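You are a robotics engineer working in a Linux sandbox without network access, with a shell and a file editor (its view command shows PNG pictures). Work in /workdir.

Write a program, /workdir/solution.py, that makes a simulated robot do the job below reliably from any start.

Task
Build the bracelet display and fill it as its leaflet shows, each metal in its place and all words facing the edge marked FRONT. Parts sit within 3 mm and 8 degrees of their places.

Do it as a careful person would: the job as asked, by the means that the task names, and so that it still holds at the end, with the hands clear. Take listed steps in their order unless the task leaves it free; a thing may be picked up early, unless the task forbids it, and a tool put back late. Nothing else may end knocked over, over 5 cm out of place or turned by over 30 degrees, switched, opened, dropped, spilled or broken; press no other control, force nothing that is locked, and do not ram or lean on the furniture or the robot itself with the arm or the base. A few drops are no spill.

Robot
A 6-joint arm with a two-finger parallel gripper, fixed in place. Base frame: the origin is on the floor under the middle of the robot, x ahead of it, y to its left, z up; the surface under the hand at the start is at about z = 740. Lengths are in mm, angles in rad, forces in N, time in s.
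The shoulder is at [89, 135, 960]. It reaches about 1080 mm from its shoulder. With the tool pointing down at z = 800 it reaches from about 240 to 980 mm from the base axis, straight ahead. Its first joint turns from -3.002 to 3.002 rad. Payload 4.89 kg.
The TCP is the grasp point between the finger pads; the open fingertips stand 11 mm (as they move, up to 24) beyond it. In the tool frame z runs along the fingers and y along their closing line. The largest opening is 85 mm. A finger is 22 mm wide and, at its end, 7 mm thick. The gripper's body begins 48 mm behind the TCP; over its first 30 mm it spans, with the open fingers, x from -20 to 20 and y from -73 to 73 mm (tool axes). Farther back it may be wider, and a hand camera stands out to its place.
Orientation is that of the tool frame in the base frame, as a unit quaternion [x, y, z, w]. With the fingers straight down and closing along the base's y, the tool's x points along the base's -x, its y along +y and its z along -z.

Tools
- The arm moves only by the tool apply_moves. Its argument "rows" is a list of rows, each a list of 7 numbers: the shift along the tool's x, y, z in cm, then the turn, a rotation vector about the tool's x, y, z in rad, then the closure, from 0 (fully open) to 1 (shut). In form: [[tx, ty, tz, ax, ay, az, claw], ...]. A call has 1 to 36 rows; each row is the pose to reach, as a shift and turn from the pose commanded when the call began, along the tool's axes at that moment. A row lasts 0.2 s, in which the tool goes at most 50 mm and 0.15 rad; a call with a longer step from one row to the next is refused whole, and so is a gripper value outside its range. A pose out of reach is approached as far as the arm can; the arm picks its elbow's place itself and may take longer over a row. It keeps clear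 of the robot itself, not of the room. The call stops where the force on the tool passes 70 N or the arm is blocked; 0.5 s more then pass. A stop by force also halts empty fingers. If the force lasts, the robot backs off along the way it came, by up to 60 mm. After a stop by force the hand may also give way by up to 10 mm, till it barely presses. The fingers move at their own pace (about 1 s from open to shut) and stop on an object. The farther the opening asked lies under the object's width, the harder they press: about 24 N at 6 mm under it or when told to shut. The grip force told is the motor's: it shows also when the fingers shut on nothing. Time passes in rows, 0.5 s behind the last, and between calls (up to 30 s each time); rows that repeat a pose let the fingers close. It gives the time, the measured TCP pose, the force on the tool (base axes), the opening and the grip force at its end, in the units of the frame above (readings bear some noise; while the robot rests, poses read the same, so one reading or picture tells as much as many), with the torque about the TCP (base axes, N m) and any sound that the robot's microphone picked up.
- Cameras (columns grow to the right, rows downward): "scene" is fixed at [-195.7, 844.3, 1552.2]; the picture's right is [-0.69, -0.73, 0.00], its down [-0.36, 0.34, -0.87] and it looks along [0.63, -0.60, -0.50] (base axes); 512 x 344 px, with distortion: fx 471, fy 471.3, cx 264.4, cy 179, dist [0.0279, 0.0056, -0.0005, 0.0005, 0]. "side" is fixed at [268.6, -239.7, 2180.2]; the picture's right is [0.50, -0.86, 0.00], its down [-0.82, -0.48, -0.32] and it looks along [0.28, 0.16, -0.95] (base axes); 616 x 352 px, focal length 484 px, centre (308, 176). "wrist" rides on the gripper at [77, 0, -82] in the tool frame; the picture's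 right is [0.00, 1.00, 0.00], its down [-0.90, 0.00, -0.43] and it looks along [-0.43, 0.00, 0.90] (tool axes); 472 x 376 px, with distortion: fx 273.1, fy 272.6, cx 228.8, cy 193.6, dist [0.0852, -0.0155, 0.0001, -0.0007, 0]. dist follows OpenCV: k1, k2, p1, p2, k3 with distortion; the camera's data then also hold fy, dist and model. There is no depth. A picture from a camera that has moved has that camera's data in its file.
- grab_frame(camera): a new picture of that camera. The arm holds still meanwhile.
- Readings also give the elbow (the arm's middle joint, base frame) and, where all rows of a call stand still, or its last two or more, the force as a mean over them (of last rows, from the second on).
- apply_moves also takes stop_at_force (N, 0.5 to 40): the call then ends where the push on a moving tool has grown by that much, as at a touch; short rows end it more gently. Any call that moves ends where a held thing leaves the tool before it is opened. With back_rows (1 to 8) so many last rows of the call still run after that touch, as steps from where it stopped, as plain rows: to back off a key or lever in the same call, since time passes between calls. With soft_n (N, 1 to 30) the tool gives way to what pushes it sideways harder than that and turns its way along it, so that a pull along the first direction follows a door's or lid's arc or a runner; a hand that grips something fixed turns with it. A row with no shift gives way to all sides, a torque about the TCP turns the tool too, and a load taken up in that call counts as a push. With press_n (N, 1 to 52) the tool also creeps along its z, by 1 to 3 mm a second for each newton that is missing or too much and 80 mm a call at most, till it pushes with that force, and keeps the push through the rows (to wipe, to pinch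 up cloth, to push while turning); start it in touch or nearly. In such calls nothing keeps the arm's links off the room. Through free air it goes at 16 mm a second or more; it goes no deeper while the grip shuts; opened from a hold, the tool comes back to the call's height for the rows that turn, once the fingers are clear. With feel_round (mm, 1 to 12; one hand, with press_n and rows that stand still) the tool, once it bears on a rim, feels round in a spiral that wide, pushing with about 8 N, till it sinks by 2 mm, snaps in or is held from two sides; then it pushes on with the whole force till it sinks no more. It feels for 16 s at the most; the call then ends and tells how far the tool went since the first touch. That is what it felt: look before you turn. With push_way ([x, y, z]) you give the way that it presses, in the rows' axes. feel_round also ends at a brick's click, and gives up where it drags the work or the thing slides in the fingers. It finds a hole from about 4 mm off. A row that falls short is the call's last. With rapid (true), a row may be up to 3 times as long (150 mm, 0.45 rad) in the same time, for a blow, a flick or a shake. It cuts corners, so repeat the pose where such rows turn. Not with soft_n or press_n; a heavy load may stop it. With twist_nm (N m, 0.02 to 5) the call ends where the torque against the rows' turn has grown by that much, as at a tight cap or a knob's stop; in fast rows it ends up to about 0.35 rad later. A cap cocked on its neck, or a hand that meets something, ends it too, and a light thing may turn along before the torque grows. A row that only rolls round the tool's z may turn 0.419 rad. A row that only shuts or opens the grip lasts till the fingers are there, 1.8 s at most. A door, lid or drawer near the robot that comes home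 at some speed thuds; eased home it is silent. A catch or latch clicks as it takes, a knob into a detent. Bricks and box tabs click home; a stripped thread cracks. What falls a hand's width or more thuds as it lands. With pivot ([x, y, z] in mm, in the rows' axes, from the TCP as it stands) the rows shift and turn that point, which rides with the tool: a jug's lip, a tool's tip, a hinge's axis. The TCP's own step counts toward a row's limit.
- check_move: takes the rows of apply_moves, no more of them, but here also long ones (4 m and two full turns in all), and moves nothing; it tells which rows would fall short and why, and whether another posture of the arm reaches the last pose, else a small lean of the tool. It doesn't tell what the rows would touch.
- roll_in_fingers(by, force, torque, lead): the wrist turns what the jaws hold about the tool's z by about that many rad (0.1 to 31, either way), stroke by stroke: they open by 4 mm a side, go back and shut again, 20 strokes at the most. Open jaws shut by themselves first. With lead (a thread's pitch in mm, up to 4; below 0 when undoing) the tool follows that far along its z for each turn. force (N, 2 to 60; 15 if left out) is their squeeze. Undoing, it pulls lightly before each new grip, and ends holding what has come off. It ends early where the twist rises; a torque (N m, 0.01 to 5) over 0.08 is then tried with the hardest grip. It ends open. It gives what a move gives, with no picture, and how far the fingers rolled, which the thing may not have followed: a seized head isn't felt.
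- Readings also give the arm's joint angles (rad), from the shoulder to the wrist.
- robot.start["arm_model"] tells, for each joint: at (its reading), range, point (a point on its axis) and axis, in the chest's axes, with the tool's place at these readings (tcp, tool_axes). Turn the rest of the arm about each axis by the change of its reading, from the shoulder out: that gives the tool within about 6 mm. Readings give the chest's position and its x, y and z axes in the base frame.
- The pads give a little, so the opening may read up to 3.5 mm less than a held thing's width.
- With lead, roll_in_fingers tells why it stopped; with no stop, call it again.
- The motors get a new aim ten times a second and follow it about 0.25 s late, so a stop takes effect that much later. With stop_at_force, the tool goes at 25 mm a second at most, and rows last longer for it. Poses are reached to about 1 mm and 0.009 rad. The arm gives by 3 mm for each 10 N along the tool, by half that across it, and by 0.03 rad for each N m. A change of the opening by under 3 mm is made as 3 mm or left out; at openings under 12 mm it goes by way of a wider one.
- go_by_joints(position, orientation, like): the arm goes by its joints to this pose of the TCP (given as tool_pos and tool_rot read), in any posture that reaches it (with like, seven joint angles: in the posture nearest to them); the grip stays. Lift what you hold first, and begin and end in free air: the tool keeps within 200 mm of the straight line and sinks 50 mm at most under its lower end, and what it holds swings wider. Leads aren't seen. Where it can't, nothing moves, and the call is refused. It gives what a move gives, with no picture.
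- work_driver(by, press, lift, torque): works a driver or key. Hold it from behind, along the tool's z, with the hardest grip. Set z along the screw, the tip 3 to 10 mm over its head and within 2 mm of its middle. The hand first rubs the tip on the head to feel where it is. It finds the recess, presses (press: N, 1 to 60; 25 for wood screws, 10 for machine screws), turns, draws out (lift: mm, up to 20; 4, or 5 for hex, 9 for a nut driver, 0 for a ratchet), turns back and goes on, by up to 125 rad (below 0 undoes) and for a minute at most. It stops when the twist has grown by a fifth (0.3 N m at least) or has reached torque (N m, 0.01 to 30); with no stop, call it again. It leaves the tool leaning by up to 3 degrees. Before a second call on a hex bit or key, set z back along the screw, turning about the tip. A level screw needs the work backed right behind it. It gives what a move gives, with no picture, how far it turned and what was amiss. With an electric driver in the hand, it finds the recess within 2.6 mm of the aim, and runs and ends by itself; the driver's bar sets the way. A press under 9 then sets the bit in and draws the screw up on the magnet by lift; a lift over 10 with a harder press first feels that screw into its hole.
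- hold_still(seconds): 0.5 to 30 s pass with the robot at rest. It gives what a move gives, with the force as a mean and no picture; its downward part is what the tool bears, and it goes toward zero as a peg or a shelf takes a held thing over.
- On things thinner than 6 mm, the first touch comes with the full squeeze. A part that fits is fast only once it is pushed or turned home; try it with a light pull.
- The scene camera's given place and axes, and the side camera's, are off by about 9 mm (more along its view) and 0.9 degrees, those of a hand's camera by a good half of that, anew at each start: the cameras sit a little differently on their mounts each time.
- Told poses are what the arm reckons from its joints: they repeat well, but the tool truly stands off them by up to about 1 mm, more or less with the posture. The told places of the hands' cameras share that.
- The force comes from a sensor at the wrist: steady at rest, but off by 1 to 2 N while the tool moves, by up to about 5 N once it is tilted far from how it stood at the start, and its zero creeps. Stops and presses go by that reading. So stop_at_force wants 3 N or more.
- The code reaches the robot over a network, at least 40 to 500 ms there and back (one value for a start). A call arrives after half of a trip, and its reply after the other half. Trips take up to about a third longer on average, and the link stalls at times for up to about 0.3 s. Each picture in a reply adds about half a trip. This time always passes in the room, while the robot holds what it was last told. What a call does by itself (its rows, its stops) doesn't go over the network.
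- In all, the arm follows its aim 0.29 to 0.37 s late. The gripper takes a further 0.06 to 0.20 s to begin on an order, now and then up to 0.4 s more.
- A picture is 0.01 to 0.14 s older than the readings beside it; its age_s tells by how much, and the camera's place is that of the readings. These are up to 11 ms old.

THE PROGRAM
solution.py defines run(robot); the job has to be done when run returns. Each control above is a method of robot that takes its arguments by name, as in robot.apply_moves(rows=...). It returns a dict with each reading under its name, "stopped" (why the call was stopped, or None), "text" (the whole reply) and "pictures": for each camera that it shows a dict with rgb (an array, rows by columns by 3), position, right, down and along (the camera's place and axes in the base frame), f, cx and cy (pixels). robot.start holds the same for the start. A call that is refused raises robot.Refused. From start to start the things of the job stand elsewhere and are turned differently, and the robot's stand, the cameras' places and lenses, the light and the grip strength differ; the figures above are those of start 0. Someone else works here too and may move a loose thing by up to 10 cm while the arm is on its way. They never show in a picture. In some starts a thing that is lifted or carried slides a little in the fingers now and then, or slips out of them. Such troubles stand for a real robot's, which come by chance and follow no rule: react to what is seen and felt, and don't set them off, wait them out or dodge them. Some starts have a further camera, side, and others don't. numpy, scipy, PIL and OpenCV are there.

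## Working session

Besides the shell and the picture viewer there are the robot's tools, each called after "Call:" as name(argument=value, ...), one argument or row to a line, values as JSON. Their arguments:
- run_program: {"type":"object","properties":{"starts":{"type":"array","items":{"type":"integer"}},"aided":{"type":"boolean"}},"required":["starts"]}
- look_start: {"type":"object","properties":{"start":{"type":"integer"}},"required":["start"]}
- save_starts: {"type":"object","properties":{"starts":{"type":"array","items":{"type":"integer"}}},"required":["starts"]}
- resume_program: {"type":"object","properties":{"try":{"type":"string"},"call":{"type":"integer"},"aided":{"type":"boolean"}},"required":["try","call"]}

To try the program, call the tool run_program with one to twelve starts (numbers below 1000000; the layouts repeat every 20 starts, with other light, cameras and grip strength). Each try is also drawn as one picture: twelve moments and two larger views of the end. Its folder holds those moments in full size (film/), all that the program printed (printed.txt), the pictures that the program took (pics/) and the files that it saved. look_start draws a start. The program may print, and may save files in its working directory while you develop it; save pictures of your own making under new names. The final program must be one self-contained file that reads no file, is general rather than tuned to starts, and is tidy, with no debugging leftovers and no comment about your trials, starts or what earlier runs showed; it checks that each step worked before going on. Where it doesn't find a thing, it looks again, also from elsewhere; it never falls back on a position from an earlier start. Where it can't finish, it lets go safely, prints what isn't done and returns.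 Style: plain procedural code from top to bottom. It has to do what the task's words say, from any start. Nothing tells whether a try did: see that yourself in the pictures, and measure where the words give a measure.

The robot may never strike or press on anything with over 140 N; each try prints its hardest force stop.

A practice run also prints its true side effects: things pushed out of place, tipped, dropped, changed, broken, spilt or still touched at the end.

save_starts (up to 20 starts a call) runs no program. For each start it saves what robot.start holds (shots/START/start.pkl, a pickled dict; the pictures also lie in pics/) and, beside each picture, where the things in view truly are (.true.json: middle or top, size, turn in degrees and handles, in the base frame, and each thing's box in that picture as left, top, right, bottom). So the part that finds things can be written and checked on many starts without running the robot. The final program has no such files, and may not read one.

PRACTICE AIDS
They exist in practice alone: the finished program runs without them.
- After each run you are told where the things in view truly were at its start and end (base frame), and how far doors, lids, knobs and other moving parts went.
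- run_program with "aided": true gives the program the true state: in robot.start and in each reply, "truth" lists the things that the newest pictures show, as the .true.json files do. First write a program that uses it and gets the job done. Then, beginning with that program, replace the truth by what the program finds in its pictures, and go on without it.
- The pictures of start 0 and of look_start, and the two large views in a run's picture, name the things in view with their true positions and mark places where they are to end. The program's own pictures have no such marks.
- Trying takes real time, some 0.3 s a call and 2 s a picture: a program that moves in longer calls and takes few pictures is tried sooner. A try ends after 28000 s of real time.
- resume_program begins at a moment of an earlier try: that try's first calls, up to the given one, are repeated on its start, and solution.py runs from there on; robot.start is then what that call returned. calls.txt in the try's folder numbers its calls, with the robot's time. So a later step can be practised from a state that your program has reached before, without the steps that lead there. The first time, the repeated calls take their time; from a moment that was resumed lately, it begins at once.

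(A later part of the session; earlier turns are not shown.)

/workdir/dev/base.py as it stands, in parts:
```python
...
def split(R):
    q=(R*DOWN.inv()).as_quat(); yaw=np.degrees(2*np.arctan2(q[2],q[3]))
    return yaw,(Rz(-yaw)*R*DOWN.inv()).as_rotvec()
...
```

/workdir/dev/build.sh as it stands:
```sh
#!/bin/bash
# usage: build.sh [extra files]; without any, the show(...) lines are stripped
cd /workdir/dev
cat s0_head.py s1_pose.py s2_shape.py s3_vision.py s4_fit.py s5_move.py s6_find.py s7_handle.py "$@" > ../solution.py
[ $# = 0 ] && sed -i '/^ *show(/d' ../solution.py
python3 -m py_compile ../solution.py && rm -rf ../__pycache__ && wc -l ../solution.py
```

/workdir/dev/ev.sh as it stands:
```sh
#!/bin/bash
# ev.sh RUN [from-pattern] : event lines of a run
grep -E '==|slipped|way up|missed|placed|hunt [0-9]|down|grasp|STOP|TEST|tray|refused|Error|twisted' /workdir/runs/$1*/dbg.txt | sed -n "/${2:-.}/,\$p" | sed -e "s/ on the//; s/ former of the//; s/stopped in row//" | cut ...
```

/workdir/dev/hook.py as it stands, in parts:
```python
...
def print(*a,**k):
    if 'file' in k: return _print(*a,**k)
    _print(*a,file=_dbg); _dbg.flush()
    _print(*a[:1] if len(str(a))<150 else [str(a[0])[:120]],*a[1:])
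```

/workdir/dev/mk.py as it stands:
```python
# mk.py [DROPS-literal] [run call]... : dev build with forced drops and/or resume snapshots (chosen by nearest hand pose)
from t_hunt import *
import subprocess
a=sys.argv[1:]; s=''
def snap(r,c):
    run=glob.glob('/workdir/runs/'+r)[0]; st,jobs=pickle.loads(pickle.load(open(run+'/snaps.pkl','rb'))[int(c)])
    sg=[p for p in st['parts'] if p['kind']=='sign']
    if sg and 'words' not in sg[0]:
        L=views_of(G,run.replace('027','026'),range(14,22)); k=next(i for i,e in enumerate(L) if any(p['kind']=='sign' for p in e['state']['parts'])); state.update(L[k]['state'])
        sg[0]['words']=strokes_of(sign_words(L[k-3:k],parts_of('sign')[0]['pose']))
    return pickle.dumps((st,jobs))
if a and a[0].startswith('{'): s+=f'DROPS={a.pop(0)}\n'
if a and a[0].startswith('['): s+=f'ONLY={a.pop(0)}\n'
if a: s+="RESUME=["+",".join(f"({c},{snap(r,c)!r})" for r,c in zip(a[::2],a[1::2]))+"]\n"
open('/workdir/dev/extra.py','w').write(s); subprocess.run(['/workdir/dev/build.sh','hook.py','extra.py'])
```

```bash
cd /workdir/dev; python3 mk.py
```

```text
2034 ../solution.py
```

Call:
run_program(
  starts=[58,41,42,43,44,46,47,48],
)

```text
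start 58: the program ran to its end; ended at 1669 s after 1013 calls; force stops 0; side effects: none; picture: runs/036_start58/film.png
truly, at the start (base frame, mm): display plinth middle [512.0, -488.0, 749.0], turned 122.0 degrees; stepped side middle [803.0, -346.0, 815.0], turned -51.0 degrees; cuff former middle [410.0, -672.0, 761.0], turned -135.0 degrees; aluminium wide cuff middle [304.0, -553.0, 755.0], turned 27.0 degrees; stepped side middle [829.0, -379.0, 815.0], turned -51.0 degrees; cuff former middle [346.0, -735.0, 761.0], turned -135.0 degrees; brass wide cuff middle [162.0, -574.0, 747.0], turned -87.0 degrees; cuff former middle [283.0, -799.0, 761.0], turned -135.0 degrees; cuff former middle [332.0, -849.0, 761.0], turned -135.0 degrees; display step middle [732.0, -259.0, 766.0], turned -141.0 degrees; cuff former middle [460.0, -721.0, 761.0], turned -135.0 degrees; copper wide cuff middle [164.0, -708.0, 755.0], turned -82.0 degrees; display step middle [681.0, -197.0, 766.0], turned -141.0 degrees; cuff former middle [399.0, -809.0, 761.0], turned -102.0 degrees; aluminium wide cuff middle [359.0, -621.0, 755.0], turned -135.0 degrees; brass wide cuff middle [296.0, -684.0, 755.0], turned -135.0 degrees
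truly, at the end (base frame, mm): display plinth middle [512.0, -488.0, 749.0], turned 122.0 degrees; stepped side middle [452.0, -393.0, 809.0], turned 122.0 degrees; cuff former middle [493.0, -501.0, 842.0], turned 123.0 degrees; aluminium wide cuff middle [599.0, -514.0, 800.0], turned 123.0 degrees; stepped side middle [572.0, -584.0, 809.0], turned 122.0 degrees; cuff former middle [561.0, -458.0, 806.0], turned 123.0 degrees; brass wide cuff middle [563.0, -456.0, 800.0], turned 120.0 degrees; cuff former middle [525.0, -400.0, 806.0], turned 123.0 degrees; cuff former middle [457.0, -443.0, 842.0], turned 122.0 degrees; display step middle [493.0, -501.0, 828.0], turned 122.0 degrees; cuff former middle [530.0, -559.0, 842.0], turned 123.0 degrees; copper wide cuff middle [526.0, -399.0, 800.0], turned 123.0 degrees; display step middle [561.0, -458.0, 792.0], turned 122.0 degrees; cuff former middle [597.0, -516.0, 806.0], turned 123.0 degrees; aluminium wide cuff middle [494.0, -500.0, 836.0], turned 122.0 degrees; brass wide cuff middle [458.0, -441.0, 836.0], turned 122.0 degrees
The display is built and filled.
cpu 155

start 41: the program ran to its end; ended at 2588 s after 1369 calls; force stops 0; side effects: none; picture: runs/036_start41/film.png
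truly, at the start (base frame, mm): display plinth middle [478.0, 462.0, 749.0], turned -41.0 degrees; stepped side middle [302.0, 773.0, 815.0], turned 45.0 degrees; cuff former middle [672.0, 339.0, 761.0], turned -45.0 degrees; aluminium wide cuff middle [444.0, 242.0, 747.0], turned -13.0 degrees; stepped side middle [332.0, 802.0, 815.0], turned 45.0 degrees; cuff former middle [735.0, 276.0, 761.0], turned -45.0 degrees; brass wide cuff middle [558.0, 221.0, 755.0], turned 122.0 degrees; cuff former middle [818.0, 241.0, 761.0], turned -68.0 degrees; cuff former middle [914.0, 269.0, 758.0], turned 55.0 degrees; display step middle [223.0, 694.0, 766.0], turned -45.0 degrees; cuff former middle [703.0, 403.0, 761.0], turned 24.0 degrees; copper wide cuff middle [630.0, 4.0, 747.0], turned -53.0 degrees; display step middle [166.0, 637.0, 766.0], turned -45.0 degrees; cuff former middle [785.0, 171.0, 761.0], turned 123.0 degrees; aluminium wide cuff middle [601.0, 316.0, 755.0], turned -126.0 degrees; brass wide cuff middle [660.0, 166.0, 755.0], turned 80.0 degrees
truly, at the end (base frame, mm): display plinth middle [478.0, 462.0, 749.0], turned -41.0 degrees; stepped side middle [563.0, 387.0, 809.0], turned -41.0 degrees; cuff former middle [441.0, 523.0, 842.0], turned 139.0 degrees; aluminium wide cuff middle [387.0, 462.0, 800.0], turned -42.0 degrees; stepped side middle [393.0, 536.0, 809.0], turned -41.0 degrees; cuff former middle [440.0, 418.0, 806.0], turned 139.0 degrees; brass wide cuff middle [541.0, 432.0, 836.0], turned -41.0 degrees; cuff former middle [389.0, 463.0, 806.0], turned 138.0 degrees; cuff former middle [543.0, 434.0, 842.0], turned -41.0 degrees; display step middle [440.0, 418.0, 792.0], turned 139.0 degrees; cuff former middle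 [491.0, 373.0, 806.0], turned -41.0 degrees; copper wide cuff middle [439.0, 522.0, 836.0], turned -41.0 degrees; display step middle [492.0, 478.0, 828.0], turned 139.0 degrees; cuff former middle [492.0, 478.0, 842.0], turned -41.0 degrees; aluminium wide cuff middle [490.0, 476.0, 836.0], turned -41.0 degrees; brass wide cuff middle [438.0, 416.0, 800.0], turned -41.0 degrees
The step slipped out of the fingers.
The cuff slipped out of the fingers.
The display is built and filled.
cpu 1678

start 42: the program ran to its end; ended at 1690 s after 971 calls; force stops 0; side effects: none; picture: runs/036_start42/film.png
truly, at the start (base frame, mm): display plinth middle [680.0, -121.0, 749.0], turned 82.0 degrees; stepped side middle [761.0, 217.0, 815.0], turned -2.0 degrees; cuff former middle [715.0, -335.0, 761.0], turned -90.0 degrees; aluminium wide cuff middle [470.0, -321.0, 747.0], turned -10.0 degrees; stepped side middle [803.0, 216.0, 815.0], turned -2.0 degrees; cuff former middle [715.0, -425.0, 761.0], turned -90.0 degrees; brass wide cuff middle [558.0, -512.0, 755.0], turned -44.0 degrees; cuff former middle [715.0, -515.0, 761.0], turned -90.0 degrees; cuff former middle [785.0, -515.0, 761.0], turned -90.0 degrees; display step middle [649.0, 220.0, 766.0], turned -92.0 degrees; cuff former middle [816.0, -339.0, 761.0], turned 91.0 degrees; copper wide cuff middle [643.0, -515.0, 755.0], turned -90.0 degrees; display step middle [569.0, 223.0, 766.0], turned -92.0 degrees; cuff former middle [818.0, -435.0, 761.0], turned 23.0 degrees; aluminium wide cuff middle [621.0, -323.0, 755.0], turned -80.0 degrees; brass wide cuff middle [643.0, -425.0, 755.0], turned -90.0 degrees
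truly, at the end (base frame, mm): display plinth middle [680.0, -121.0, 749.0], turned 82.0 degrees; stepped side middle [696.0, -9.0, 809.0], turned 82.0 degrees; cuff former middle [747.0, -61.0, 806.0], turned 82.0 degrees; aluminium wide cuff middle [730.0, -195.0, 800.0], turned 85.0 degrees; stepped side middle [665.0, -233.0, 809.0], turned 82.0 degrees; cuff former middle [650.0, -186.0, 842.0], turned 82.0 degrees; brass wide cuff middle [670.0, -50.0, 836.0], turned 84.0 degrees; cuff former middle [668.0, -50.0, 842.0], turned 82.0 degrees; cuff former middle [738.0, -128.0, 806.0], turned 82.0 degrees; display step middle [658.0, -118.0, 828.0], turned 82.0 degrees; cuff former middle [729.0, -195.0, 806.0], turned -98.0 degrees; copper wide cuff middle [651.0, -186.0, 836.0], turned 82.0 degrees; display step middle [738.0, -128.0, 792.0], turned 82.0 degrees; cuff former middle [658.0, -118.0, 842.0], turned -97.0 degrees; aluminium wide cuff middle [661.0, -118.0, 836.0], turned 83.0 degrees; brass wide cuff middle [740.0, -129.0, 800.0], turned 81.0 degrees
The display is built and filled.
cpu 155

start 43: the program ran to its end; ended at 1976 s after 1252 calls; force stops 0; side effects: none; picture: runs/036_start43/film.png
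truly, at the start (base frame, mm): display plinth middle [538.0, 424.0, 749.0], turned 21.0 degrees; stepped side middle [396.0, 748.0, 815.0], turned 46.0 degrees; cuff former middle [743.0, 336.0, 761.0], turned -46.0 degrees; aluminium wide cuff middle [664.0, 189.0, 755.0], turned -179.0 degrees; stepped side middle [425.0, 778.0, 815.0], turned 46.0 degrees; cuff former middle [806.0, 271.0, 761.0], turned -46.0 degrees; brass wide cuff middle [648.0, 40.0, 747.0], turned -158.0 degrees; cuff former middle [868.0, 206.0, 761.0], turned -46.0 degrees; cuff former middle [928.0, 242.0, 761.0], turned 47.0 degrees; display step middle [318.0, 667.0, 766.0], turned -44.0 degrees; cuff former middle [794.0, 384.0, 761.0], turned -46.0 degrees; copper wide cuff middle [816.0, 156.0, 755.0], turned -46.0 degrees; display step middle [262.0, 610.0, 766.0], turned -44.0 degrees; cuff former middle [856.0, 319.0, 761.0], turned -46.0 degrees; aluminium wide cuff middle [691.0, 286.0, 755.0], turned -46.0 degrees; brass wide cuff middle [754.0, 221.0, 755.0], turned -46.0 degrees
truly, at the end (base frame, mm): display plinth middle [538.0, 424.0, 749.0], turned 21.0 degrees; stepped side middle [643.0, 466.0, 809.0], turned 21.0 degrees; cuff former middle [559.0, 371.0, 806.0], turned -159.0 degrees; aluminium wide cuff middle [497.0, 345.0, 800.0], turned 21.0 degrees; stepped side middle [433.0, 384.0, 809.0], turned 21.0 degrees; cuff former middle [496.0, 346.0, 806.0], turned -159.0 degrees; brass wide cuff middle [560.0, 370.0, 800.0], turned 23.0 degrees; cuff former middle [593.0, 470.0, 842.0], turned -158.0 degrees; cuff former middle [530.0, 446.0, 842.0], turned 21.0 degrees; display step middle [529.0, 446.0, 828.0], turned -159.0 degrees; cuff former middle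 [623.0, 396.0, 806.0], turned -159.0 degrees; copper wide cuff middle [467.0, 419.0, 836.0], turned 17.0 degrees; display step middle [559.0, 371.0, 792.0], turned -159.0 degrees; cuff former middle [466.0, 421.0, 842.0], turned -162.0 degrees; aluminium wide cuff middle [531.0, 444.0, 836.0], turned 22.0 degrees; brass wide cuff middle [594.0, 469.0, 836.0], turned 22.0 degrees
The step slipped out of the fingers.
The display is built and filled.
cpu 384

start 44: the program ran to its end; ended at 1863 s after 978 calls; force stops 0; side effects: none; picture: runs/036_start44/film.png
truly, at the start (base frame, mm): display plinth middle [422.0, 489.0, 749.0], turned -43.0 degrees; stepped side middle [282.0, 796.0, 815.0], turned 48.0 degrees; cuff former middle [665.0, 353.0, 761.0], turned -75.0 degrees; aluminium wide cuff middle [433.0, 256.0, 747.0], turned 96.0 degrees; stepped side middle [310.0, 828.0, 815.0], turned 48.0 degrees; cuff former middle [752.0, 264.0, 761.0], turned 171.0 degrees; brass wide cuff middle [539.0, 142.0, 747.0], turned -74.0 degrees; cuff former middle [798.0, 198.0, 758.0], turned -50.0 degrees; cuff former middle [828.0, 314.0, 761.0], turned 76.0 degrees; display step middle [207.0, 713.0, 766.0], turned -42.0 degrees; cuff former middle [686.0, 424.0, 761.0], turned -45.0 degrees; copper wide cuff middle [713.0, 196.0, 755.0], turned -45.0 degrees; display step middle [154.0, 654.0, 766.0], turned -42.0 degrees; cuff former middle [750.0, 360.0, 761.0], turned -45.0 degrees; aluminium wide cuff middle [586.0, 324.0, 755.0], turned -45.0 degrees; brass wide cuff middle [620.0, 236.0, 755.0], turned -145.0 degrees
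truly, at the end (base frame, mm): display plinth middle [422.0, 489.0, 749.0], turned -43.0 degrees; stepped side middle [505.0, 412.0, 809.0], turned -43.0 degrees; cuff former middle [388.0, 552.0, 842.0], turned -44.0 degrees; aluminium wide cuff middle [332.0, 492.0, 800.0], turned -43.0 degrees; stepped side middle [340.0, 566.0, 809.0], turned -43.0 degrees; cuff former middle [334.0, 493.0, 806.0], turned 137.0 degrees; brass wide cuff middle [382.0, 446.0, 800.0], turned -42.0 degrees; cuff former middle [487.0, 459.0, 842.0], turned -43.0 degrees; cuff former middle [383.0, 447.0, 806.0], turned -43.0 degrees; display step middle [438.0, 506.0, 828.0], turned 137.0 degrees; cuff former middle [438.0, 506.0, 842.0], turned 137.0 degrees; copper wide cuff middle [431.0, 400.0, 800.0], turned -46.0 degrees; display step middle [384.0, 447.0, 792.0], turned 137.0 degrees; cuff former middle [433.0, 401.0, 806.0], turned 137.0 degrees; aluminium wide cuff middle [436.0, 505.0, 836.0], turned -43.0 degrees; brass wide cuff middle [486.0, 459.0, 836.0], turned -43.0 degrees
The display is built and filled.
cpu 148

start 46: the program ran to its end; ended at 3419 s after 1810 calls; force stops 0; side effects: none; picture: runs/036_start46/film.png
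truly, at the start (base frame, mm): display plinth middle [664.0, -102.0, 749.0], turned 8.0 degrees; stepped side middle [759.0, 190.0, 815.0], turned -5.0 degrees; cuff former middle [715.0, -335.0, 761.0], turned -90.0 degrees; aluminium wide cuff middle [450.0, -318.0, 747.0], turned 34.0 degrees; stepped side middle [801.0, 186.0, 815.0], turned -5.0 degrees; cuff former middle [715.0, -425.0, 761.0], turned -90.0 degrees; brass wide cuff middle [572.0, -391.0, 755.0], turned 24.0 degrees; cuff former middle [715.0, -515.0, 761.0], turned -90.0 degrees; cuff former middle [785.0, -515.0, 761.0], turned -90.0 degrees; display step middle [647.0, 198.0, 766.0], turned -95.0 degrees; cuff former middle [798.0, -350.0, 761.0], turned 103.0 degrees; copper wide cuff middle [594.0, -530.0, 755.0], turned -80.0 degrees; display step middle [567.0, 205.0, 766.0], turned -95.0 degrees; cuff former middle [785.0, -425.0, 761.0], turned -90.0 degrees; aluminium wide cuff middle [642.0, -319.0, 755.0], turned 172.0 degrees; brass wide cuff middle [643.0, -425.0, 755.0], turned -90.0 degrees
truly, at the end (base frame, mm): display plinth middle [664.0, -102.0, 749.0], turned 8.0 degrees; stepped side middle [776.0, -85.0, 809.0], turned 9.0 degrees; cuff former middle [727.0, -69.0, 842.0], turned 8.0 degrees; aluminium wide cuff middle [605.0, -171.0, 800.0], turned 11.0 degrees; stepped side middle [552.0, -118.0, 809.0], turned 9.0 degrees; cuff former middle [672.0, -159.0, 806.0], turned -172.0 degrees; brass wide cuff middle [672.0, -160.0, 800.0], turned 5.0 degrees; cuff former middle [605.0, -169.0, 806.0], turned -171.0 degrees; cuff former middle [739.0, -149.0, 806.0], turned -171.0 degrees; display step middle [660.0, -79.0, 828.0], turned -172.0 degrees; cuff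 former middle [593.0, -90.0, 842.0], turned 9.0 degrees; copper wide cuff middle [593.0, -92.0, 836.0], turned 8.0 degrees; display step middle [672.0, -159.0, 792.0], turned -171.0 degrees; cuff former middle [660.0, -80.0, 842.0], turned -171.0 degrees; aluminium wide cuff middle [661.0, -81.0, 836.0], turned 12.0 degrees; brass wide cuff middle [727.0, -71.0, 836.0], turned 9.0 degrees
The former slipped out of the fingers.
The cuff slipped out of the fingers.
The cuff slipped out of the fingers.
The display is built and filled.
cpu 673

start 47: the program ran to its end; ended at 2137 s after 1184 calls; force stops 0; side effects: none; picture: runs/036_start47/film.png
truly, at the start (base frame, mm): display plinth middle [441.0, 469.0, 749.0], turned -44.0 degrees; stepped side middle [282.0, 790.0, 815.0], turned 44.0 degrees; cuff former middle [636.0, 375.0, 761.0], turned -45.0 degrees; aluminium wide cuff middle [464.0, 177.0, 747.0], turned 15.0 degrees; stepped side middle [312.0, 819.0, 815.0], turned 44.0 degrees; cuff former middle [700.0, 311.0, 761.0], turned -45.0 degrees; brass wide cuff middle [391.0, 256.0, 747.0], turned 22.0 degrees; cuff former middle [810.0, 213.0, 758.0], turned 93.0 degrees; cuff former middle [859.0, 315.0, 759.0], turned 86.0 degrees; display step middle [202.0, 712.0, 766.0], turned -46.0 degrees; cuff former middle [662.0, 483.0, 758.0], turned -79.0 degrees; copper wide cuff middle [713.0, 197.0, 755.0], turned -45.0 degrees; display step middle [144.0, 656.0, 766.0], turned -46.0 degrees; cuff former middle [783.0, 356.0, 761.0], turned -59.0 degrees; aluminium wide cuff middle [541.0, 280.0, 755.0], turned 176.0 degrees; brass wide cuff middle [649.0, 260.0, 755.0], turned -45.0 degrees
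truly, at the end (base frame, mm): display plinth middle [441.0, 469.0, 749.0], turned -44.0 degrees; stepped side middle [523.0, 391.0, 809.0], turned -44.0 degrees; cuff former middle [452.0, 380.0, 806.0], turned 136.0 degrees; aluminium wide cuff middle [352.0, 473.0, 800.0], turned -43.0 degrees; stepped side middle [360.0, 548.0, 809.0], turned -44.0 degrees; cuff former middle [402.0, 428.0, 806.0], turned 137.0 degrees; brass wide cuff middle [402.0, 426.0, 800.0], turned -42.0 degrees; cuff former middle [506.0, 439.0, 842.0], turned 137.0 degrees; cuff former middle [408.0, 533.0, 842.0], turned -44.0 degrees; display step middle [457.0, 486.0, 828.0], turned 136.0 degrees; cuff former middle [457.0, 486.0, 842.0], turned 137.0 degrees; copper wide cuff middle [450.0, 378.0, 800.0], turned -44.0 degrees; display step middle [402.0, 428.0, 792.0], turned 136.0 degrees; cuff former middle [353.0, 475.0, 806.0], turned 137.0 degrees; aluminium wide cuff middle [456.0, 484.0, 836.0], turned -43.0 degrees; brass wide cuff middle [505.0, 437.0, 836.0], turned -43.0 degrees
The cuff slipped out of the fingers.
The sign slipped out of the fingers.
The display is built and filled.
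cpu 901

start 48: the program ran to its end; ended at 1844 s after 1061 calls; force stops 0; side effects: none; picture: runs/036_start48/film.png
truly, at the start (base frame, mm): display plinth middle [488.0, 460.0, 749.0], turned -45.0 degrees; stepped side middle [345.0, 727.0, 815.0], turned 43.0 degrees; cuff former middle [638.0, 344.0, 761.0], turned 171.0 degrees; aluminium wide cuff middle [568.0, 69.0, 747.0], turned -5.0 degrees; stepped side middle [376.0, 756.0, 815.0], turned 43.0 degrees; cuff former middle [734.0, 272.0, 761.0], turned -46.0 degrees; brass wide cuff middle [466.0, 175.0, 747.0], turned -158.0 degrees; cuff former middle [797.0, 208.0, 761.0], turned -46.0 degrees; cuff former middle [901.0, 230.0, 759.0], turned -176.0 degrees; display step middle [263.0, 651.0, 766.0], turned -47.0 degrees; cuff former middle [721.0, 385.0, 761.0], turned -46.0 degrees; copper wide cuff middle [772.0, 139.0, 755.0], turned -72.0 degrees; display step middle [204.0, 597.0, 766.0], turned -47.0 degrees; cuff former middle [818.0, 287.0, 761.0], turned -135.0 degrees; aluminium wide cuff middle [592.0, 249.0, 755.0], turned 10.0 degrees; brass wide cuff middle [642.0, 197.0, 755.0], turned -136.0 degrees
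truly, at the end (base frame, mm): display plinth middle [488.0, 460.0, 749.0], turned -45.0 degrees; stepped side middle [408.0, 541.0, 809.0], turned -45.0 degrees; cuff former middle [505.0, 477.0, 842.0], turned -45.0 degrees; aluminium wide cuff middle [398.0, 467.0, 800.0], turned -45.0 degrees; stepped side middle [569.0, 381.0, 809.0], turned -45.0 degrees; cuff former middle [448.0, 421.0, 806.0], turned 134.0 degrees; brass wide cuff middle [448.0, 420.0, 800.0], turned -46.0 degrees; cuff former middle [456.0, 525.0, 842.0], turned 135.0 degrees; cuff former middle [552.0, 429.0, 842.0], turned 134.0 degrees; display step middle [504.0, 477.0, 828.0], turned 135.0 degrees; cuff former middle [400.0, 469.0, 806.0], turned 135.0 degrees; copper wide cuff middle [495.0, 371.0, 800.0], turned -47.0 degrees; display step middle [448.0, 421.0, 792.0], turned 135.0 degrees; cuff former middle [496.0, 373.0, 806.0], turned 135.0 degrees; aluminium wide cuff middle [503.0, 475.0, 836.0], turned -44.0 degrees; brass wide cuff middle [551.0, 427.0, 836.0], turned -46.0 degrees
The display is built and filled.
cpu 206
```

```bash
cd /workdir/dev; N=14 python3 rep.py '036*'
```

```text
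036_start41 The display is built and filled. cpu 1678 | max mm 1.3 deg 3.1 | retries {'lower': 2, 'middle f lower': 2, 'copper cuff left f upper': 2, 'sign': 2}
     45 lower: STOP travel<carry<carry<lower stopped in row 14: the held thing left the tool; the commanded pose is
      lower: The step slipped out of the fingers.
     49 lower: hunt wide 0.44 209.5 677.9 764.7 | 112.0 2.5 12.4
     53 lower: hunt 0.48 209.4 677.7 764.9 | 111.9 2.6 12.2
     66 lower: down 0 0 True slide -0.0 d 0.5 0.1 2.6 | -0.0 -0.1 -0.1
     77 upper: hold 0.32 54.0 -0.8 -0.4 -5.7 | -0.1 -0.0 -0.0
     77 upper: down 0 0 True slide 5.7 d -0.6 -0.3 -2.8 | -0.1 -0.0 -0.1
     95 middle f lower: missed: opening 0.0 for 40.2, None d -0.3 -0.2 -0.1 | -0.0 0.2 0.1
     107 middle f lower: hold 0.56 40.1 -0.0 -0.1 -3.2 | 0.9 -0.0 0.0
     108 middle f lower: hold 0.51 40.1 -0.2 -0.1 -3.0 | 0.7 0.0 0.1
     118 right f lower: hold 0.51 39.6 0.1 -0.0 -2.1 | 0.6 -0.0 0.0
     140 middle f upper: hold 0.54 40.1 -0.4 -0.1 -3.2 | 1.0 -0.0 0.4
     141 middle f upper: hold 0.51 40.1 -0.4 -0.1 -3.2 | 0.9 -0.0 0.2
     216 copper cuff left f upper: STOP move<travel<carry<carry stopped in row 16: the held thing left the tool; the commanded pose is
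036_start42 The display is built and filled. cpu 155 | max mm 1.8 deg 2.4 | retries {}
     102 left f upper: down 0 0 True slide -0.0 d -0.0 -0.0 5.5 | 0.0 0.3 0.0
036_start43 The display is built and filled. cpu 384 | max mm 1.4 deg 4.8 | retries {'upper': 2, 'left f upper': 4, 'middle f upper': 3}
     56 upper: STOP travel<carry<carry<lower stopped in row 22: the held thing left the tool; the commanded pose is
      upper: The step slipped out of the fingers.
     60 upper: hunt wide 0.66 481.4 177.5 739.5 | 136.1 0.2 0.3
     64 upper: hunt 0.64 481.3 177.1 740.0 | 136.1 -0.0 0.9
     75 upper: hold 0.40 53.8 0.0 0.1 -6.1 | 0.1 -0.0 0.0
     76 upper: hold 0.46 53.8 -0.0 0.3 -5.9 | -0.1 0.0 0.0
     77 upper: hold 0.46 53.8 -0.0 -0.0 -5.8 | 0.2 0.0 0.0
     121 left f upper: down 0 0 True slide 0.0 d 0.2 -0.8 7.5 | -0.2 0.3 -0.0
     124 left f upper: placed False d 0.5 0.2 21.5 | 0.2 -0.3 179.2
     173 middle f upper: placed False d 0.3 -0.1 21.3 | 0.1 -0.1 179.4
     181 middle f upper: missed: opening 62.8 for 54.8, stopped in row 15: the force on the tool changed by as much as was asked; the commanded pose now li
036_start44 The display is built and filled. cpu 148 | max mm 1.5 deg 3.8 | retries {}
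     190 copper cuff left f upper: down 0 0 True slide 0.1 d -0.9 0.4 9.4 | 0.2 0.0 -0.3
036_start46 The display is built and filled. cpu 673 | max mm 1.4 deg 3.0 | retries {'left f lower': 12, 'copper cuff right f lower': 2, 'copper cuff left f upper': 2}
     49 lower: display 0.27 d 0.2 -0.1 -0.1 | 0.0 0.0 -0.0
     75 left f lower: placed False d 0.7 -0.1 22.2 | 1.1 0.1 -179.9
     103 left f lower: hunt wide 0.72 449.6 -180.1 760.7 | 0.8 -4.9 93.1
     107 left f lower: hunt 0.66 449.4 -179.9 761.0 | 0.7 -6.1 92.9
     133 left f lower: placed False d 1.0 -0.0 22.1 | 0.3 0.6 179.5
     167 left f lower: STOP move<travel<carry<carry stopped in row 7: the held thing left the tool; the commanded pose is
      left f lower: The former slipped out of the fingers.
     171 left f lower: hunt wide 0.81 431.1 -88.9 739.7 | 8.0 0.4 -0.2
     175 left f lower: hunt 0.85 431.2 -89.0 739.8 | 8.6 0.1 0.3
     190 left f lower: placed False d 0.7 -0.4 22.1 | -179.3 -0.4 -180.0
     201 left f lower: hold 0.36 54.3 1.6 0.2 -2.3 | 0.3 -0.0 0.9
     202 left f lower: hold 0.37 54.3 1.7 0.2 -2.4 | 0.4 -0.0 0.8
     279 right f upper: hold 0.56 40.1 -0.1 0.0 -3.6 | 1.3 0.0 -0.0
     280 right f upper: hold 0.54 40.1 -0.1 -0.0 -3.6 | 1.4 -0.0 0.2
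036_start47 The display is built and filled. cpu 901 | max mm 1.3 deg 1.3 | retries {'brass cuff middle f lower': 2, 'sign': 2}
     69 left f lower: hold 0.41 40.0 -0.1 0.0 -4.3 | 0.5 -0.0 0.2
     155 brass cuff middle f lower: STOP move<travel<carry<carry stopped in row 29: the held thing left the tool; the commanded pose is
      brass cuff middle f lower: The cuff slipped out of the fingers.
     159 brass cuff middle f lower: hunt wide 0.62 403.5 256.2 739.7 | -82.1 -0.5 -0.1
     163 brass cuff middle f lower: hunt 0.63 403.2 256.1 740.0 | -81.6 -0.4 -0.7
     223 sign: STOP creep<lift<pick<place_part stopped in row 16: the held thing left the tool; the commanded pose is
      sign: The sign slipped out of the fingers.
     227 sign: hunt wide 0.46 248.4 756.2 752.1 | -45.9 0.1 -0.4
     231 sign: hunt 0.44 248.3 756.2 752.1 | -45.9 0.1 -0.4
     257 sign: hold 0.17 4.1 -0.0 0.1 -0.0 | 0.0 -0.0 0.0
036_start48 The display is built and filled. cpu 206 | max mm 1.7 deg 2.5 | retries {'right f lower': 3}
     26 right side: down 0 0 True slide -0.7 d -0.3 -0.3 4.6 | -0.3 -0.0 -0.0
     93 right f lower: placed False d -0.9 0.0 21.5 | 0.7 -0.8 -177.7
     101 right f lower: missed: opening 62.8 for 54.8, stopped in row 13: the force on the tool changed by as much as was asked; the commanded pose now li
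     138 right f upper: down 0 0 True slide 0.0 d -1.7 -0.5 7.9 | 0.1 -0.0 0.2
     139 right f upper: down 0 0 True slide -0.0 d -1.6 -0.4 8.0 | 0.1 -0.1 -0.1
036_start58 The display is built and filled. cpu 155 | max mm 1.4 deg 4.3 | retries {}
```

View /workdir/runs/036_start47/film.png

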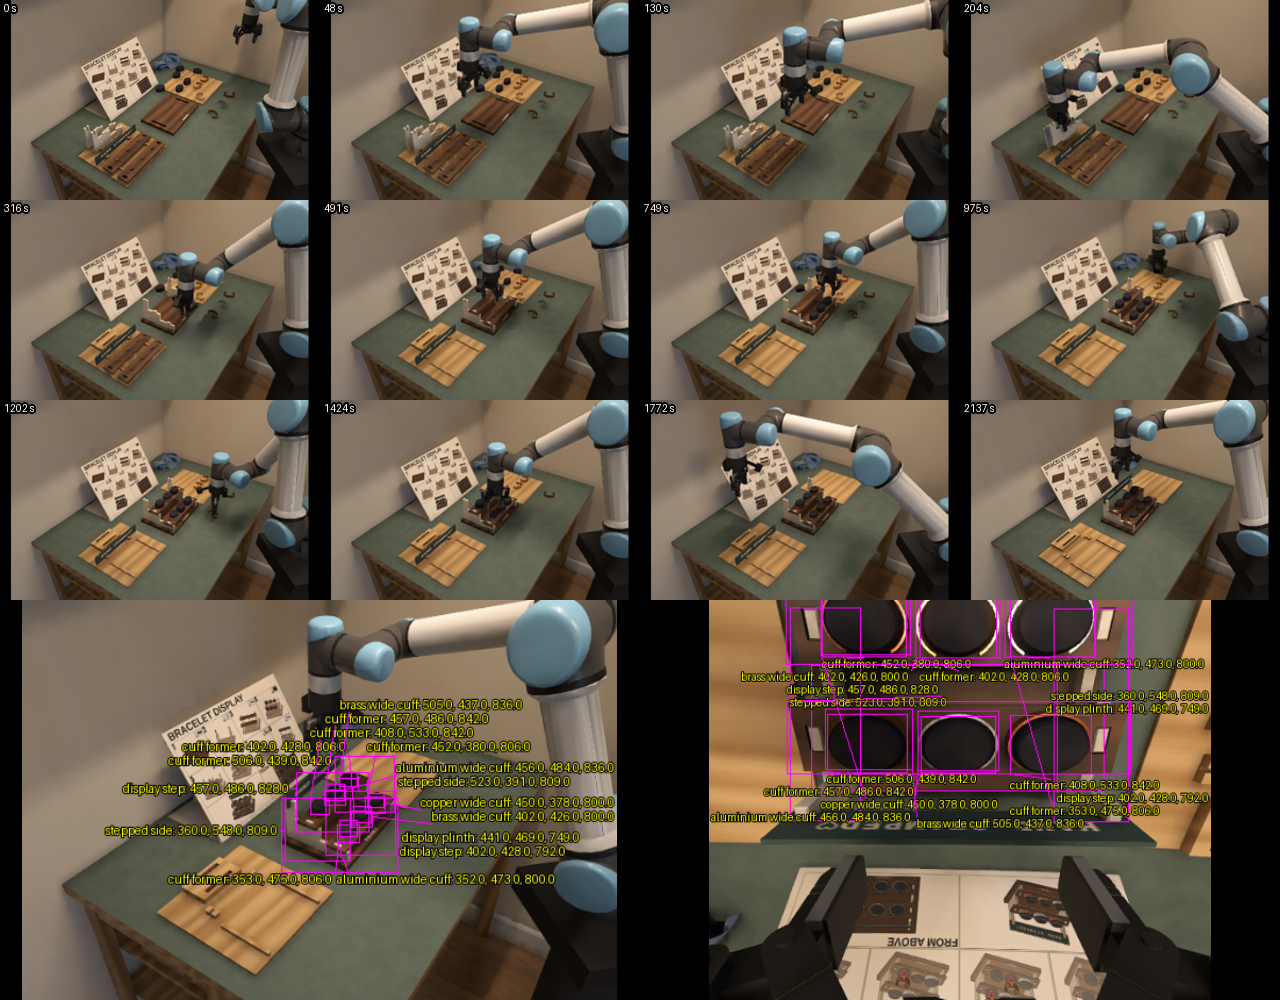

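```bash
cd /workdir/dev; N=75 ./ev.sh 036_start46 'left former of the lower'; grep -h 'way up' ../runs/03[56]*/dbg.txt | awk '{print $4,$5,$6}' | awk '{d=$2-$3; b=int(d*50+100)-100; h[b]++} END{for(k in h) print k/50,h[k]}' | sort -n | tr '\n' ';'
```

```text
[64] == left lower step 715.2 -514.8 747.8 | 89.6 -0.0 -0.0
[68]   grasp merit 5.0 room 8.4 w 40 0.0 0.0 25.7 | 0.0 0.0 0.0
[73]   down 0 0 True slide -0.0 d 0.5 0.0 0.3 | 0.0 -0.5 -0.0
[75]   way up 180 0.67 0.68
[75]   placed False d 0.7 -0.1 22.2 | 1.1 0.1 -179.9
[79] == left lower step 605.4 -168.2 814.9 | 9.5 0.1 -179.9
[82]   way up 3 0.48 0.77
[82]   grasp merit -13.9 room 4.2 w 55 -0.0 -11.4 24.4 | 90.0 -45.0 0.0
[87]   down 0 0 True slide -0.0 d -0.4 0.5 0.7 | -0.0 -0.3 0.1
[91] == left lower step 453.2 -99.4 760.4 | -179.7 0.4 -90.1
[94]   way up 90 0.59 0.45
[94]   grasp merit -13.1 room 6.4 w 55 -0.0 -11.4 24.4 | -90.0 45.0 0.0
[107] hunt 0.66 449.4 -179.9 761.0 | 0.7 -6.1 92.9
[107]   way up 93 0.87 0.61
[111] == left lower step 449.4 -179.9 761.0 | 0.7 -6.1 92.9
[114]   way up 91 0.68 0.43
[114]   grasp merit -13.5 room 12.8 w 55 0.0 9.9 25.8 | -90.0 -37.5 0.0
[118]   down 0 0 True slide 0.0 d 0.4 -0.7 0.1 | 0.1 -0.2 0.3
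[122] == left lower step 451.8 -112.6 739.9 | 1.7 0.0 0.0
[126]   way up 0 0.90 0.89
[126]   grasp merit 5.0 room 8.5 w 40 0.0 0.0 25.7 | 0.0 0.0 0.0
[131]   down 0 0 True slide -0.0 d 0.2 -0.5 0.1 | 0.0 0.0 -0.0
[133]   way up 179 0.65 0.66
[133]   placed False d 1.0 -0.0 22.1 | 0.3 0.6 179.5
[137] == left lower step 605.8 -168.2 814.7 | 8.7 0.6 179.5
[140]   way up 2 0.48 0.72
[140]   grasp merit -13.7 room 4.3 w 55 -0.0 -11.4 24.4 | 90.0 -45.0 0.0
[145]   down 0 0 True slide 0.0 d 0.0 -0.1 0.6 | 0.1 -0.2 -0.1
[149] == left lower step 452.6 -99.5 760.4 | -179.5 0.4 -90.5
[152]   way up 90 0.58 0.47
[152]   grasp merit -13.1 room 6.9 w 55 -0.0 -11.4 24.4 | -90.0 45.0 0.0
[156]   down 0 0 True slide 0.5 d 0.5 0.3 -0.1 | 0.1 0.0 -0.1
[160] == left lower step 452.4 -36.8 739.9 | 0.7 0.0 0.0
[164]   way up 0 0.83 0.82
[164]   grasp merit 5.0 room 8.6 w 40 0.0 0.0 25.7 | 0.0 0.0 0.0
[167] STOP move<travel<carry<carry  7: the held thing left the tool; the commanded pose is 
The former slipped out of the fingers.
[175] hunt 0.85 431.2 -89.0 739.8 | 8.6 0.1 0.3
[175]   way up 0 0.95 0.92
[179] == left lower step 431.2 -89.0 739.8 | 8.6 0.1 0.3
[183]   way up 0 0.92 0.90
[183]   grasp merit 5.0 room 8.7 w 40 0.0 0.0 25.7 | 0.0 0.0 0.0
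[188]   down 0 0 True slide 0.0 d 0.1 -0.5 0.1 | 0.0 -0.0 0.0
[190]   way up 180 0.66 0.66
[190]   placed False d 0.7 -0.4 22.1 | -179.3 -0.4 -180.0
[194] == left lower step 605.6 -168.7 814.7 | 9.2 0.4 180.0
[197]   way up 2 0.49 0.69
[197]   grasp merit -14.0 room 4.0 w 55 -0.0 -11.4 24.4 | 90.0 -45.0 0.0
[202]   down 0 0 True slide 2.9 d 0.8 0.4 0.1 | -0.0 0.2 0.3
[206] == left lower step 452.6 -99.8 761.0 | 179.9 4.3 -92.6
[209]   way up 91 0.67 0.46
[209]   grasp merit -13.6 room 12.8 w 55 -0.0 -9.9 25.8 | 90.0 -37.5 0.0
[213]   down 0 0 True slide 0.0 d -0.0 -0.5 0.3 | -0.4 -0.3 -0.2
[217] == left lower step 452.0 -36.0 739.9 | 177.8 -0.0 -0.0
[221]   way up 0 0.88 0.88
[221]   grasp merit 5.0 room 8.7 w 40 0.0 0.0 25.7 | 180.0 0.0 0.0
[226]   down 0 0 True slide 0.0 d -0.6 0.4 0.3 | -0.0 -0.2 0.2
[228]   way up 0 0.70 0.69
[228]   placed True d -0.5 -0.0 0.8 | 0.5 0.1 0.2
[228] == middle lower step 715.2 -424.7 748.0 | 90.0 -0.0 0.0
[232]   grasp merit 5.0 room 8.2 w 40 0.0 0.0 25.7 | 0.0 0.0 0.0
[237]   down 0 0 True slide 0.0 d -0.6 0.4 0.4 | -0.3 0.2 -0.3
[239]   way up 0 0.65 0.63
[239]   placed True d 0.4 0.4 0.2 | 0.6 0.0 -0.0
[239] == right lower step 785.2 -514.8 747.8 | 90.0 0.0 0.0
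[243]   grasp merit 5.0 room 7.7 w 40 0.0 0.0 25.7 | 0.0 0.0 0.0
[248]   down 0 0 True slide -0.0 d -0.1 -0.2 -0.0 | 0.2 0.1 0.1
[250]   way up 0 0.67 0.67
[250]   placed True d 0.7 -0.1 -0.2 | 0.6 0.0 -0.0
[250] == left upper step 797.9 -349.6 748.0 | 102.4 -0.0 -0.0
[254]   grasp merit 5.0 room 12.2 w 40 0.0 0.0 25.7 | 0.0 0.0 0.0
[259]   down 0 0 True slide -0.0 d 0.1 -0.5 0.4 | -0.0 -0.2 0.2
[261]   way up 0 0.64 0.59
[261]   placed True d 0.9 0.1 -0.0 | 0.9 -0.0 0.0
[261] == middle upper step 785.0 -424.6 748.0 | 90.2 -0.0 -0.0
-0.3 1;-0.26 1;-0.24 1;-0.2 1;-0.08 2;-0.06 1;-0.02 5;0 14;0.02 31;0.04 30;0.06 9;0.08 11;0.1 2;0.12 6;0.14 5;0.16 4;0.18 8;0.2 5;0.22 5;0.24 4;0.26 3;0.28 2;0.34 3;0.36 3;0.38 1;0.4 2;0.44 1;0.46 2;0.56 1;0.66 1;0.7 1;0.74 1;0.9 1;0.92 1;
```

```bash
cd /workdir/dev; cat > t_wm.py <<'E'
import glob,re,collections,sys
D=collections.defaultdict(list)
for f in sorted(sum((glob.glob('/workdir/runs/%s/dbg.txt'%a) for a in sys.argv[1:]),[])):
    job=''
    for l in open(f):
        if '==' in l: job=l
        if 'way up' in l:
            k=next(k for k in ('cuff','former','sign','side','step') if k in job) if job else '?'
            n=l.split('way up')[1].split(); v=sorted(map(float,n[1:]))
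            D[k].append((round(v[-1]-v[-2],2),int(n[0]),f.split('/')[3][:3]+'_'+f.split('start')[1].split('/')[0],l.split(']')[0][1:]))
for k,v in D.items():
    v.sort(); print(k,len(v),v[:8] if k!='former' else [x for x in v if x[1]>150])
E
python3 t_wm.py '02[5-9]*' '03*'; cat t_sock.py t_way.py | head -40
```

```text
from t_hunt import *
import warnings; warnings.simplefilter('ignore')
def sock(hx,hy):
    rows=hole_edges(0,0,0,hx,hy,8,1.0); rows[:,2::3]*=-1
    return make_shape([rows],[])
def ev(V,T,S):
    a=b=0
    for v in V:
        _,w,t,_,_=edge_equations(v,S,T,[(SHAPES['former'],T)],2.5,T); a+=w@t; b+=w.sum()
    return a/max(b,1e-9),b
for run,idx in (('025_start29',[(118,121),(127,128),(134,137),(139,140),(145,148),(151,152)]),('025_start30',[(162,165),(171,172),(178,181),(183,184),(189,192),(195,196)])):
    for a,b in idx:
        L=views_of(G,'/workdir/runs/'+run,list(range(a,b+2))); state.update(L[b+1]['state']); V=L[a:b+1]
        p=[p for p in parts_of('former') if p['handled'] and not p['placed']][0]; o=[]
        for T in (p['pose'],p['pose']@pose(z=21.6,roll=180)):
            T,s=fit('former',V,[([T],LOOSE)],hiding(p)); o.append('t%3d s%.2f '%(tilt_of(T),s)+' '.join('%.2f/%d'%ev(V,T,sock(*h)) for h in ((8.5,4.1),(8.9,4.45),(9.3,4.8))))
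        print(run,a,b,V[0]['by'],' | '.join(o))
from bench1 import *
for i,(found,fits),_ in R:
    c=C[i]
    if c['part']['kind']!='step' or i==31: continue
    part,V=prep(c); V=V[:4]; follow_display(V)
    F=sorted([p for p in fits if right(i,'step',p[0])],key=lambda p:-p[1]); T=F[0][0]
    o=[]
    for X in (T,T@pose(z=9,roll=180)):
        X2,s=fit('step',V,[([X],LOOSE)],hiding())
        o.append('tilt %3.0f pegs %.2f (%.2f) all %.2f unst %2.0f intr %.0f'%(tilt_of(X),agreement('pegs',V,X,hiding()),agreement('pegs',V,X2,hiding()),s,unsteady('step',X2),intrusion('step',X2)))
    print(i,'true',truth(i)[1],' | '.join(o))Traceback (most recent call last):
  File "/workdir/dev/t_wm.py", line 10, in <module>
    D[k].append((round(v[-1]-v[-2],2),int(n[0]),f.split('/')[3][:3]+'_'+f.split('start')[1].split('/')[0],l.split(']')[0][1:]))
                             ~^^^^
IndexError: list index out of range
```

```bash
cd /workdir/dev; sed -i "s/            D\[k\]/            if len(v)>1: D[k]/" t_wm.py; python3 t_wm.py '02[5-9]*' '03*'; grep -c . /dev/null; for r in 021 025; do grep -H 'way up' ../runs/$r*/dbg.txt | awk '$4>150' | sed 's/.*runs.//; s/.dbg.txt//' | tr '\n' ';'; done; sed -n 20,40p dbg.py
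```

```text
step 78 [(0.03, 3, '030_17', '375'), (0.07, 2, '030_17', '319'), (0.08, 0, '036_48', '49'), (0.08, 0, '036_58', '49'), (0.08, 28, '030_17', '251'), (0.09, 0, '035_38', '54'), (0.09, 0, '036_58', '60'), (0.12, 0, '030_17', '49')]
former 132 [(0.0, 180, '036_46', '190'), (0.01, 179, '036_43', '124'), (0.01, 179, '036_43', '173'), (0.01, 179, '036_46', '133'), (0.01, 180, '036_46', '75'), (0.02, 178, '036_48', '93')]
cuff 88 [(0.01, 0, '027_35', '27'), (0.01, 1, '036_46', '342'), (0.04, 0, '036_46', '378'), (0.08, 0, '035_49', '214'), (0.11, 1, '036_41', '224'), (0.13, 1, '036_47', '163'), (0.14, 180, '027_35', '34'), (0.22, 0, '036_46', '363')]
sign 65 [(0.02, 95, '033_17', '193'), (0.02, 101, '033_17', '143'), (0.03, 0, '036_41', '298'), (0.03, 90, '033_17', '215'), (0.03, 95, '033_17', '219'), (0.03, 96, '033_17', '125'), (0.03, 97, '033_17', '109'), (0.03, 97, '033_17', '181')]
? 3 [(0.07, 18, '032_12', '7'), (0.07, 95, '033_17', '7'), (1.77, 90, '034_12', '7')]
0
def source(*names):
    G={}
    for n in names: exec(compile(open(f'/workdir/dev/{n}.py').read(),n,'exec'),G)
    return G
def views_of(G,run,only=None):
    L=sum((pickle.load(open(f,'rb')) for f in sorted(glob.glob(f'{run}/log*.pkl'))),[])
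    for e in L:
        if only is not None and e['i'] not in only: continue
        e['image']=cv2.GaussianBlur(400*(np.asarray(e['rgb'],np.float32)/255)**2.2,(0,0),0.6)
        e.setdefault('held',[]); e['interest']=np.ones(e['image'].shape[:2],np.float32)
        if int(os.path.basename(run.rstrip('/'))[:3])<=8: e['centre']=e['centre']-.5
    return L
def survey_run(s): return sorted(glob.glob(f'/workdir/runs/00[678]_start{s}'))[0]
def truth_of(s):
    return json.load(open(f'/workdir/shots/{s}/pics/000_scene.true.json'))['things']
```

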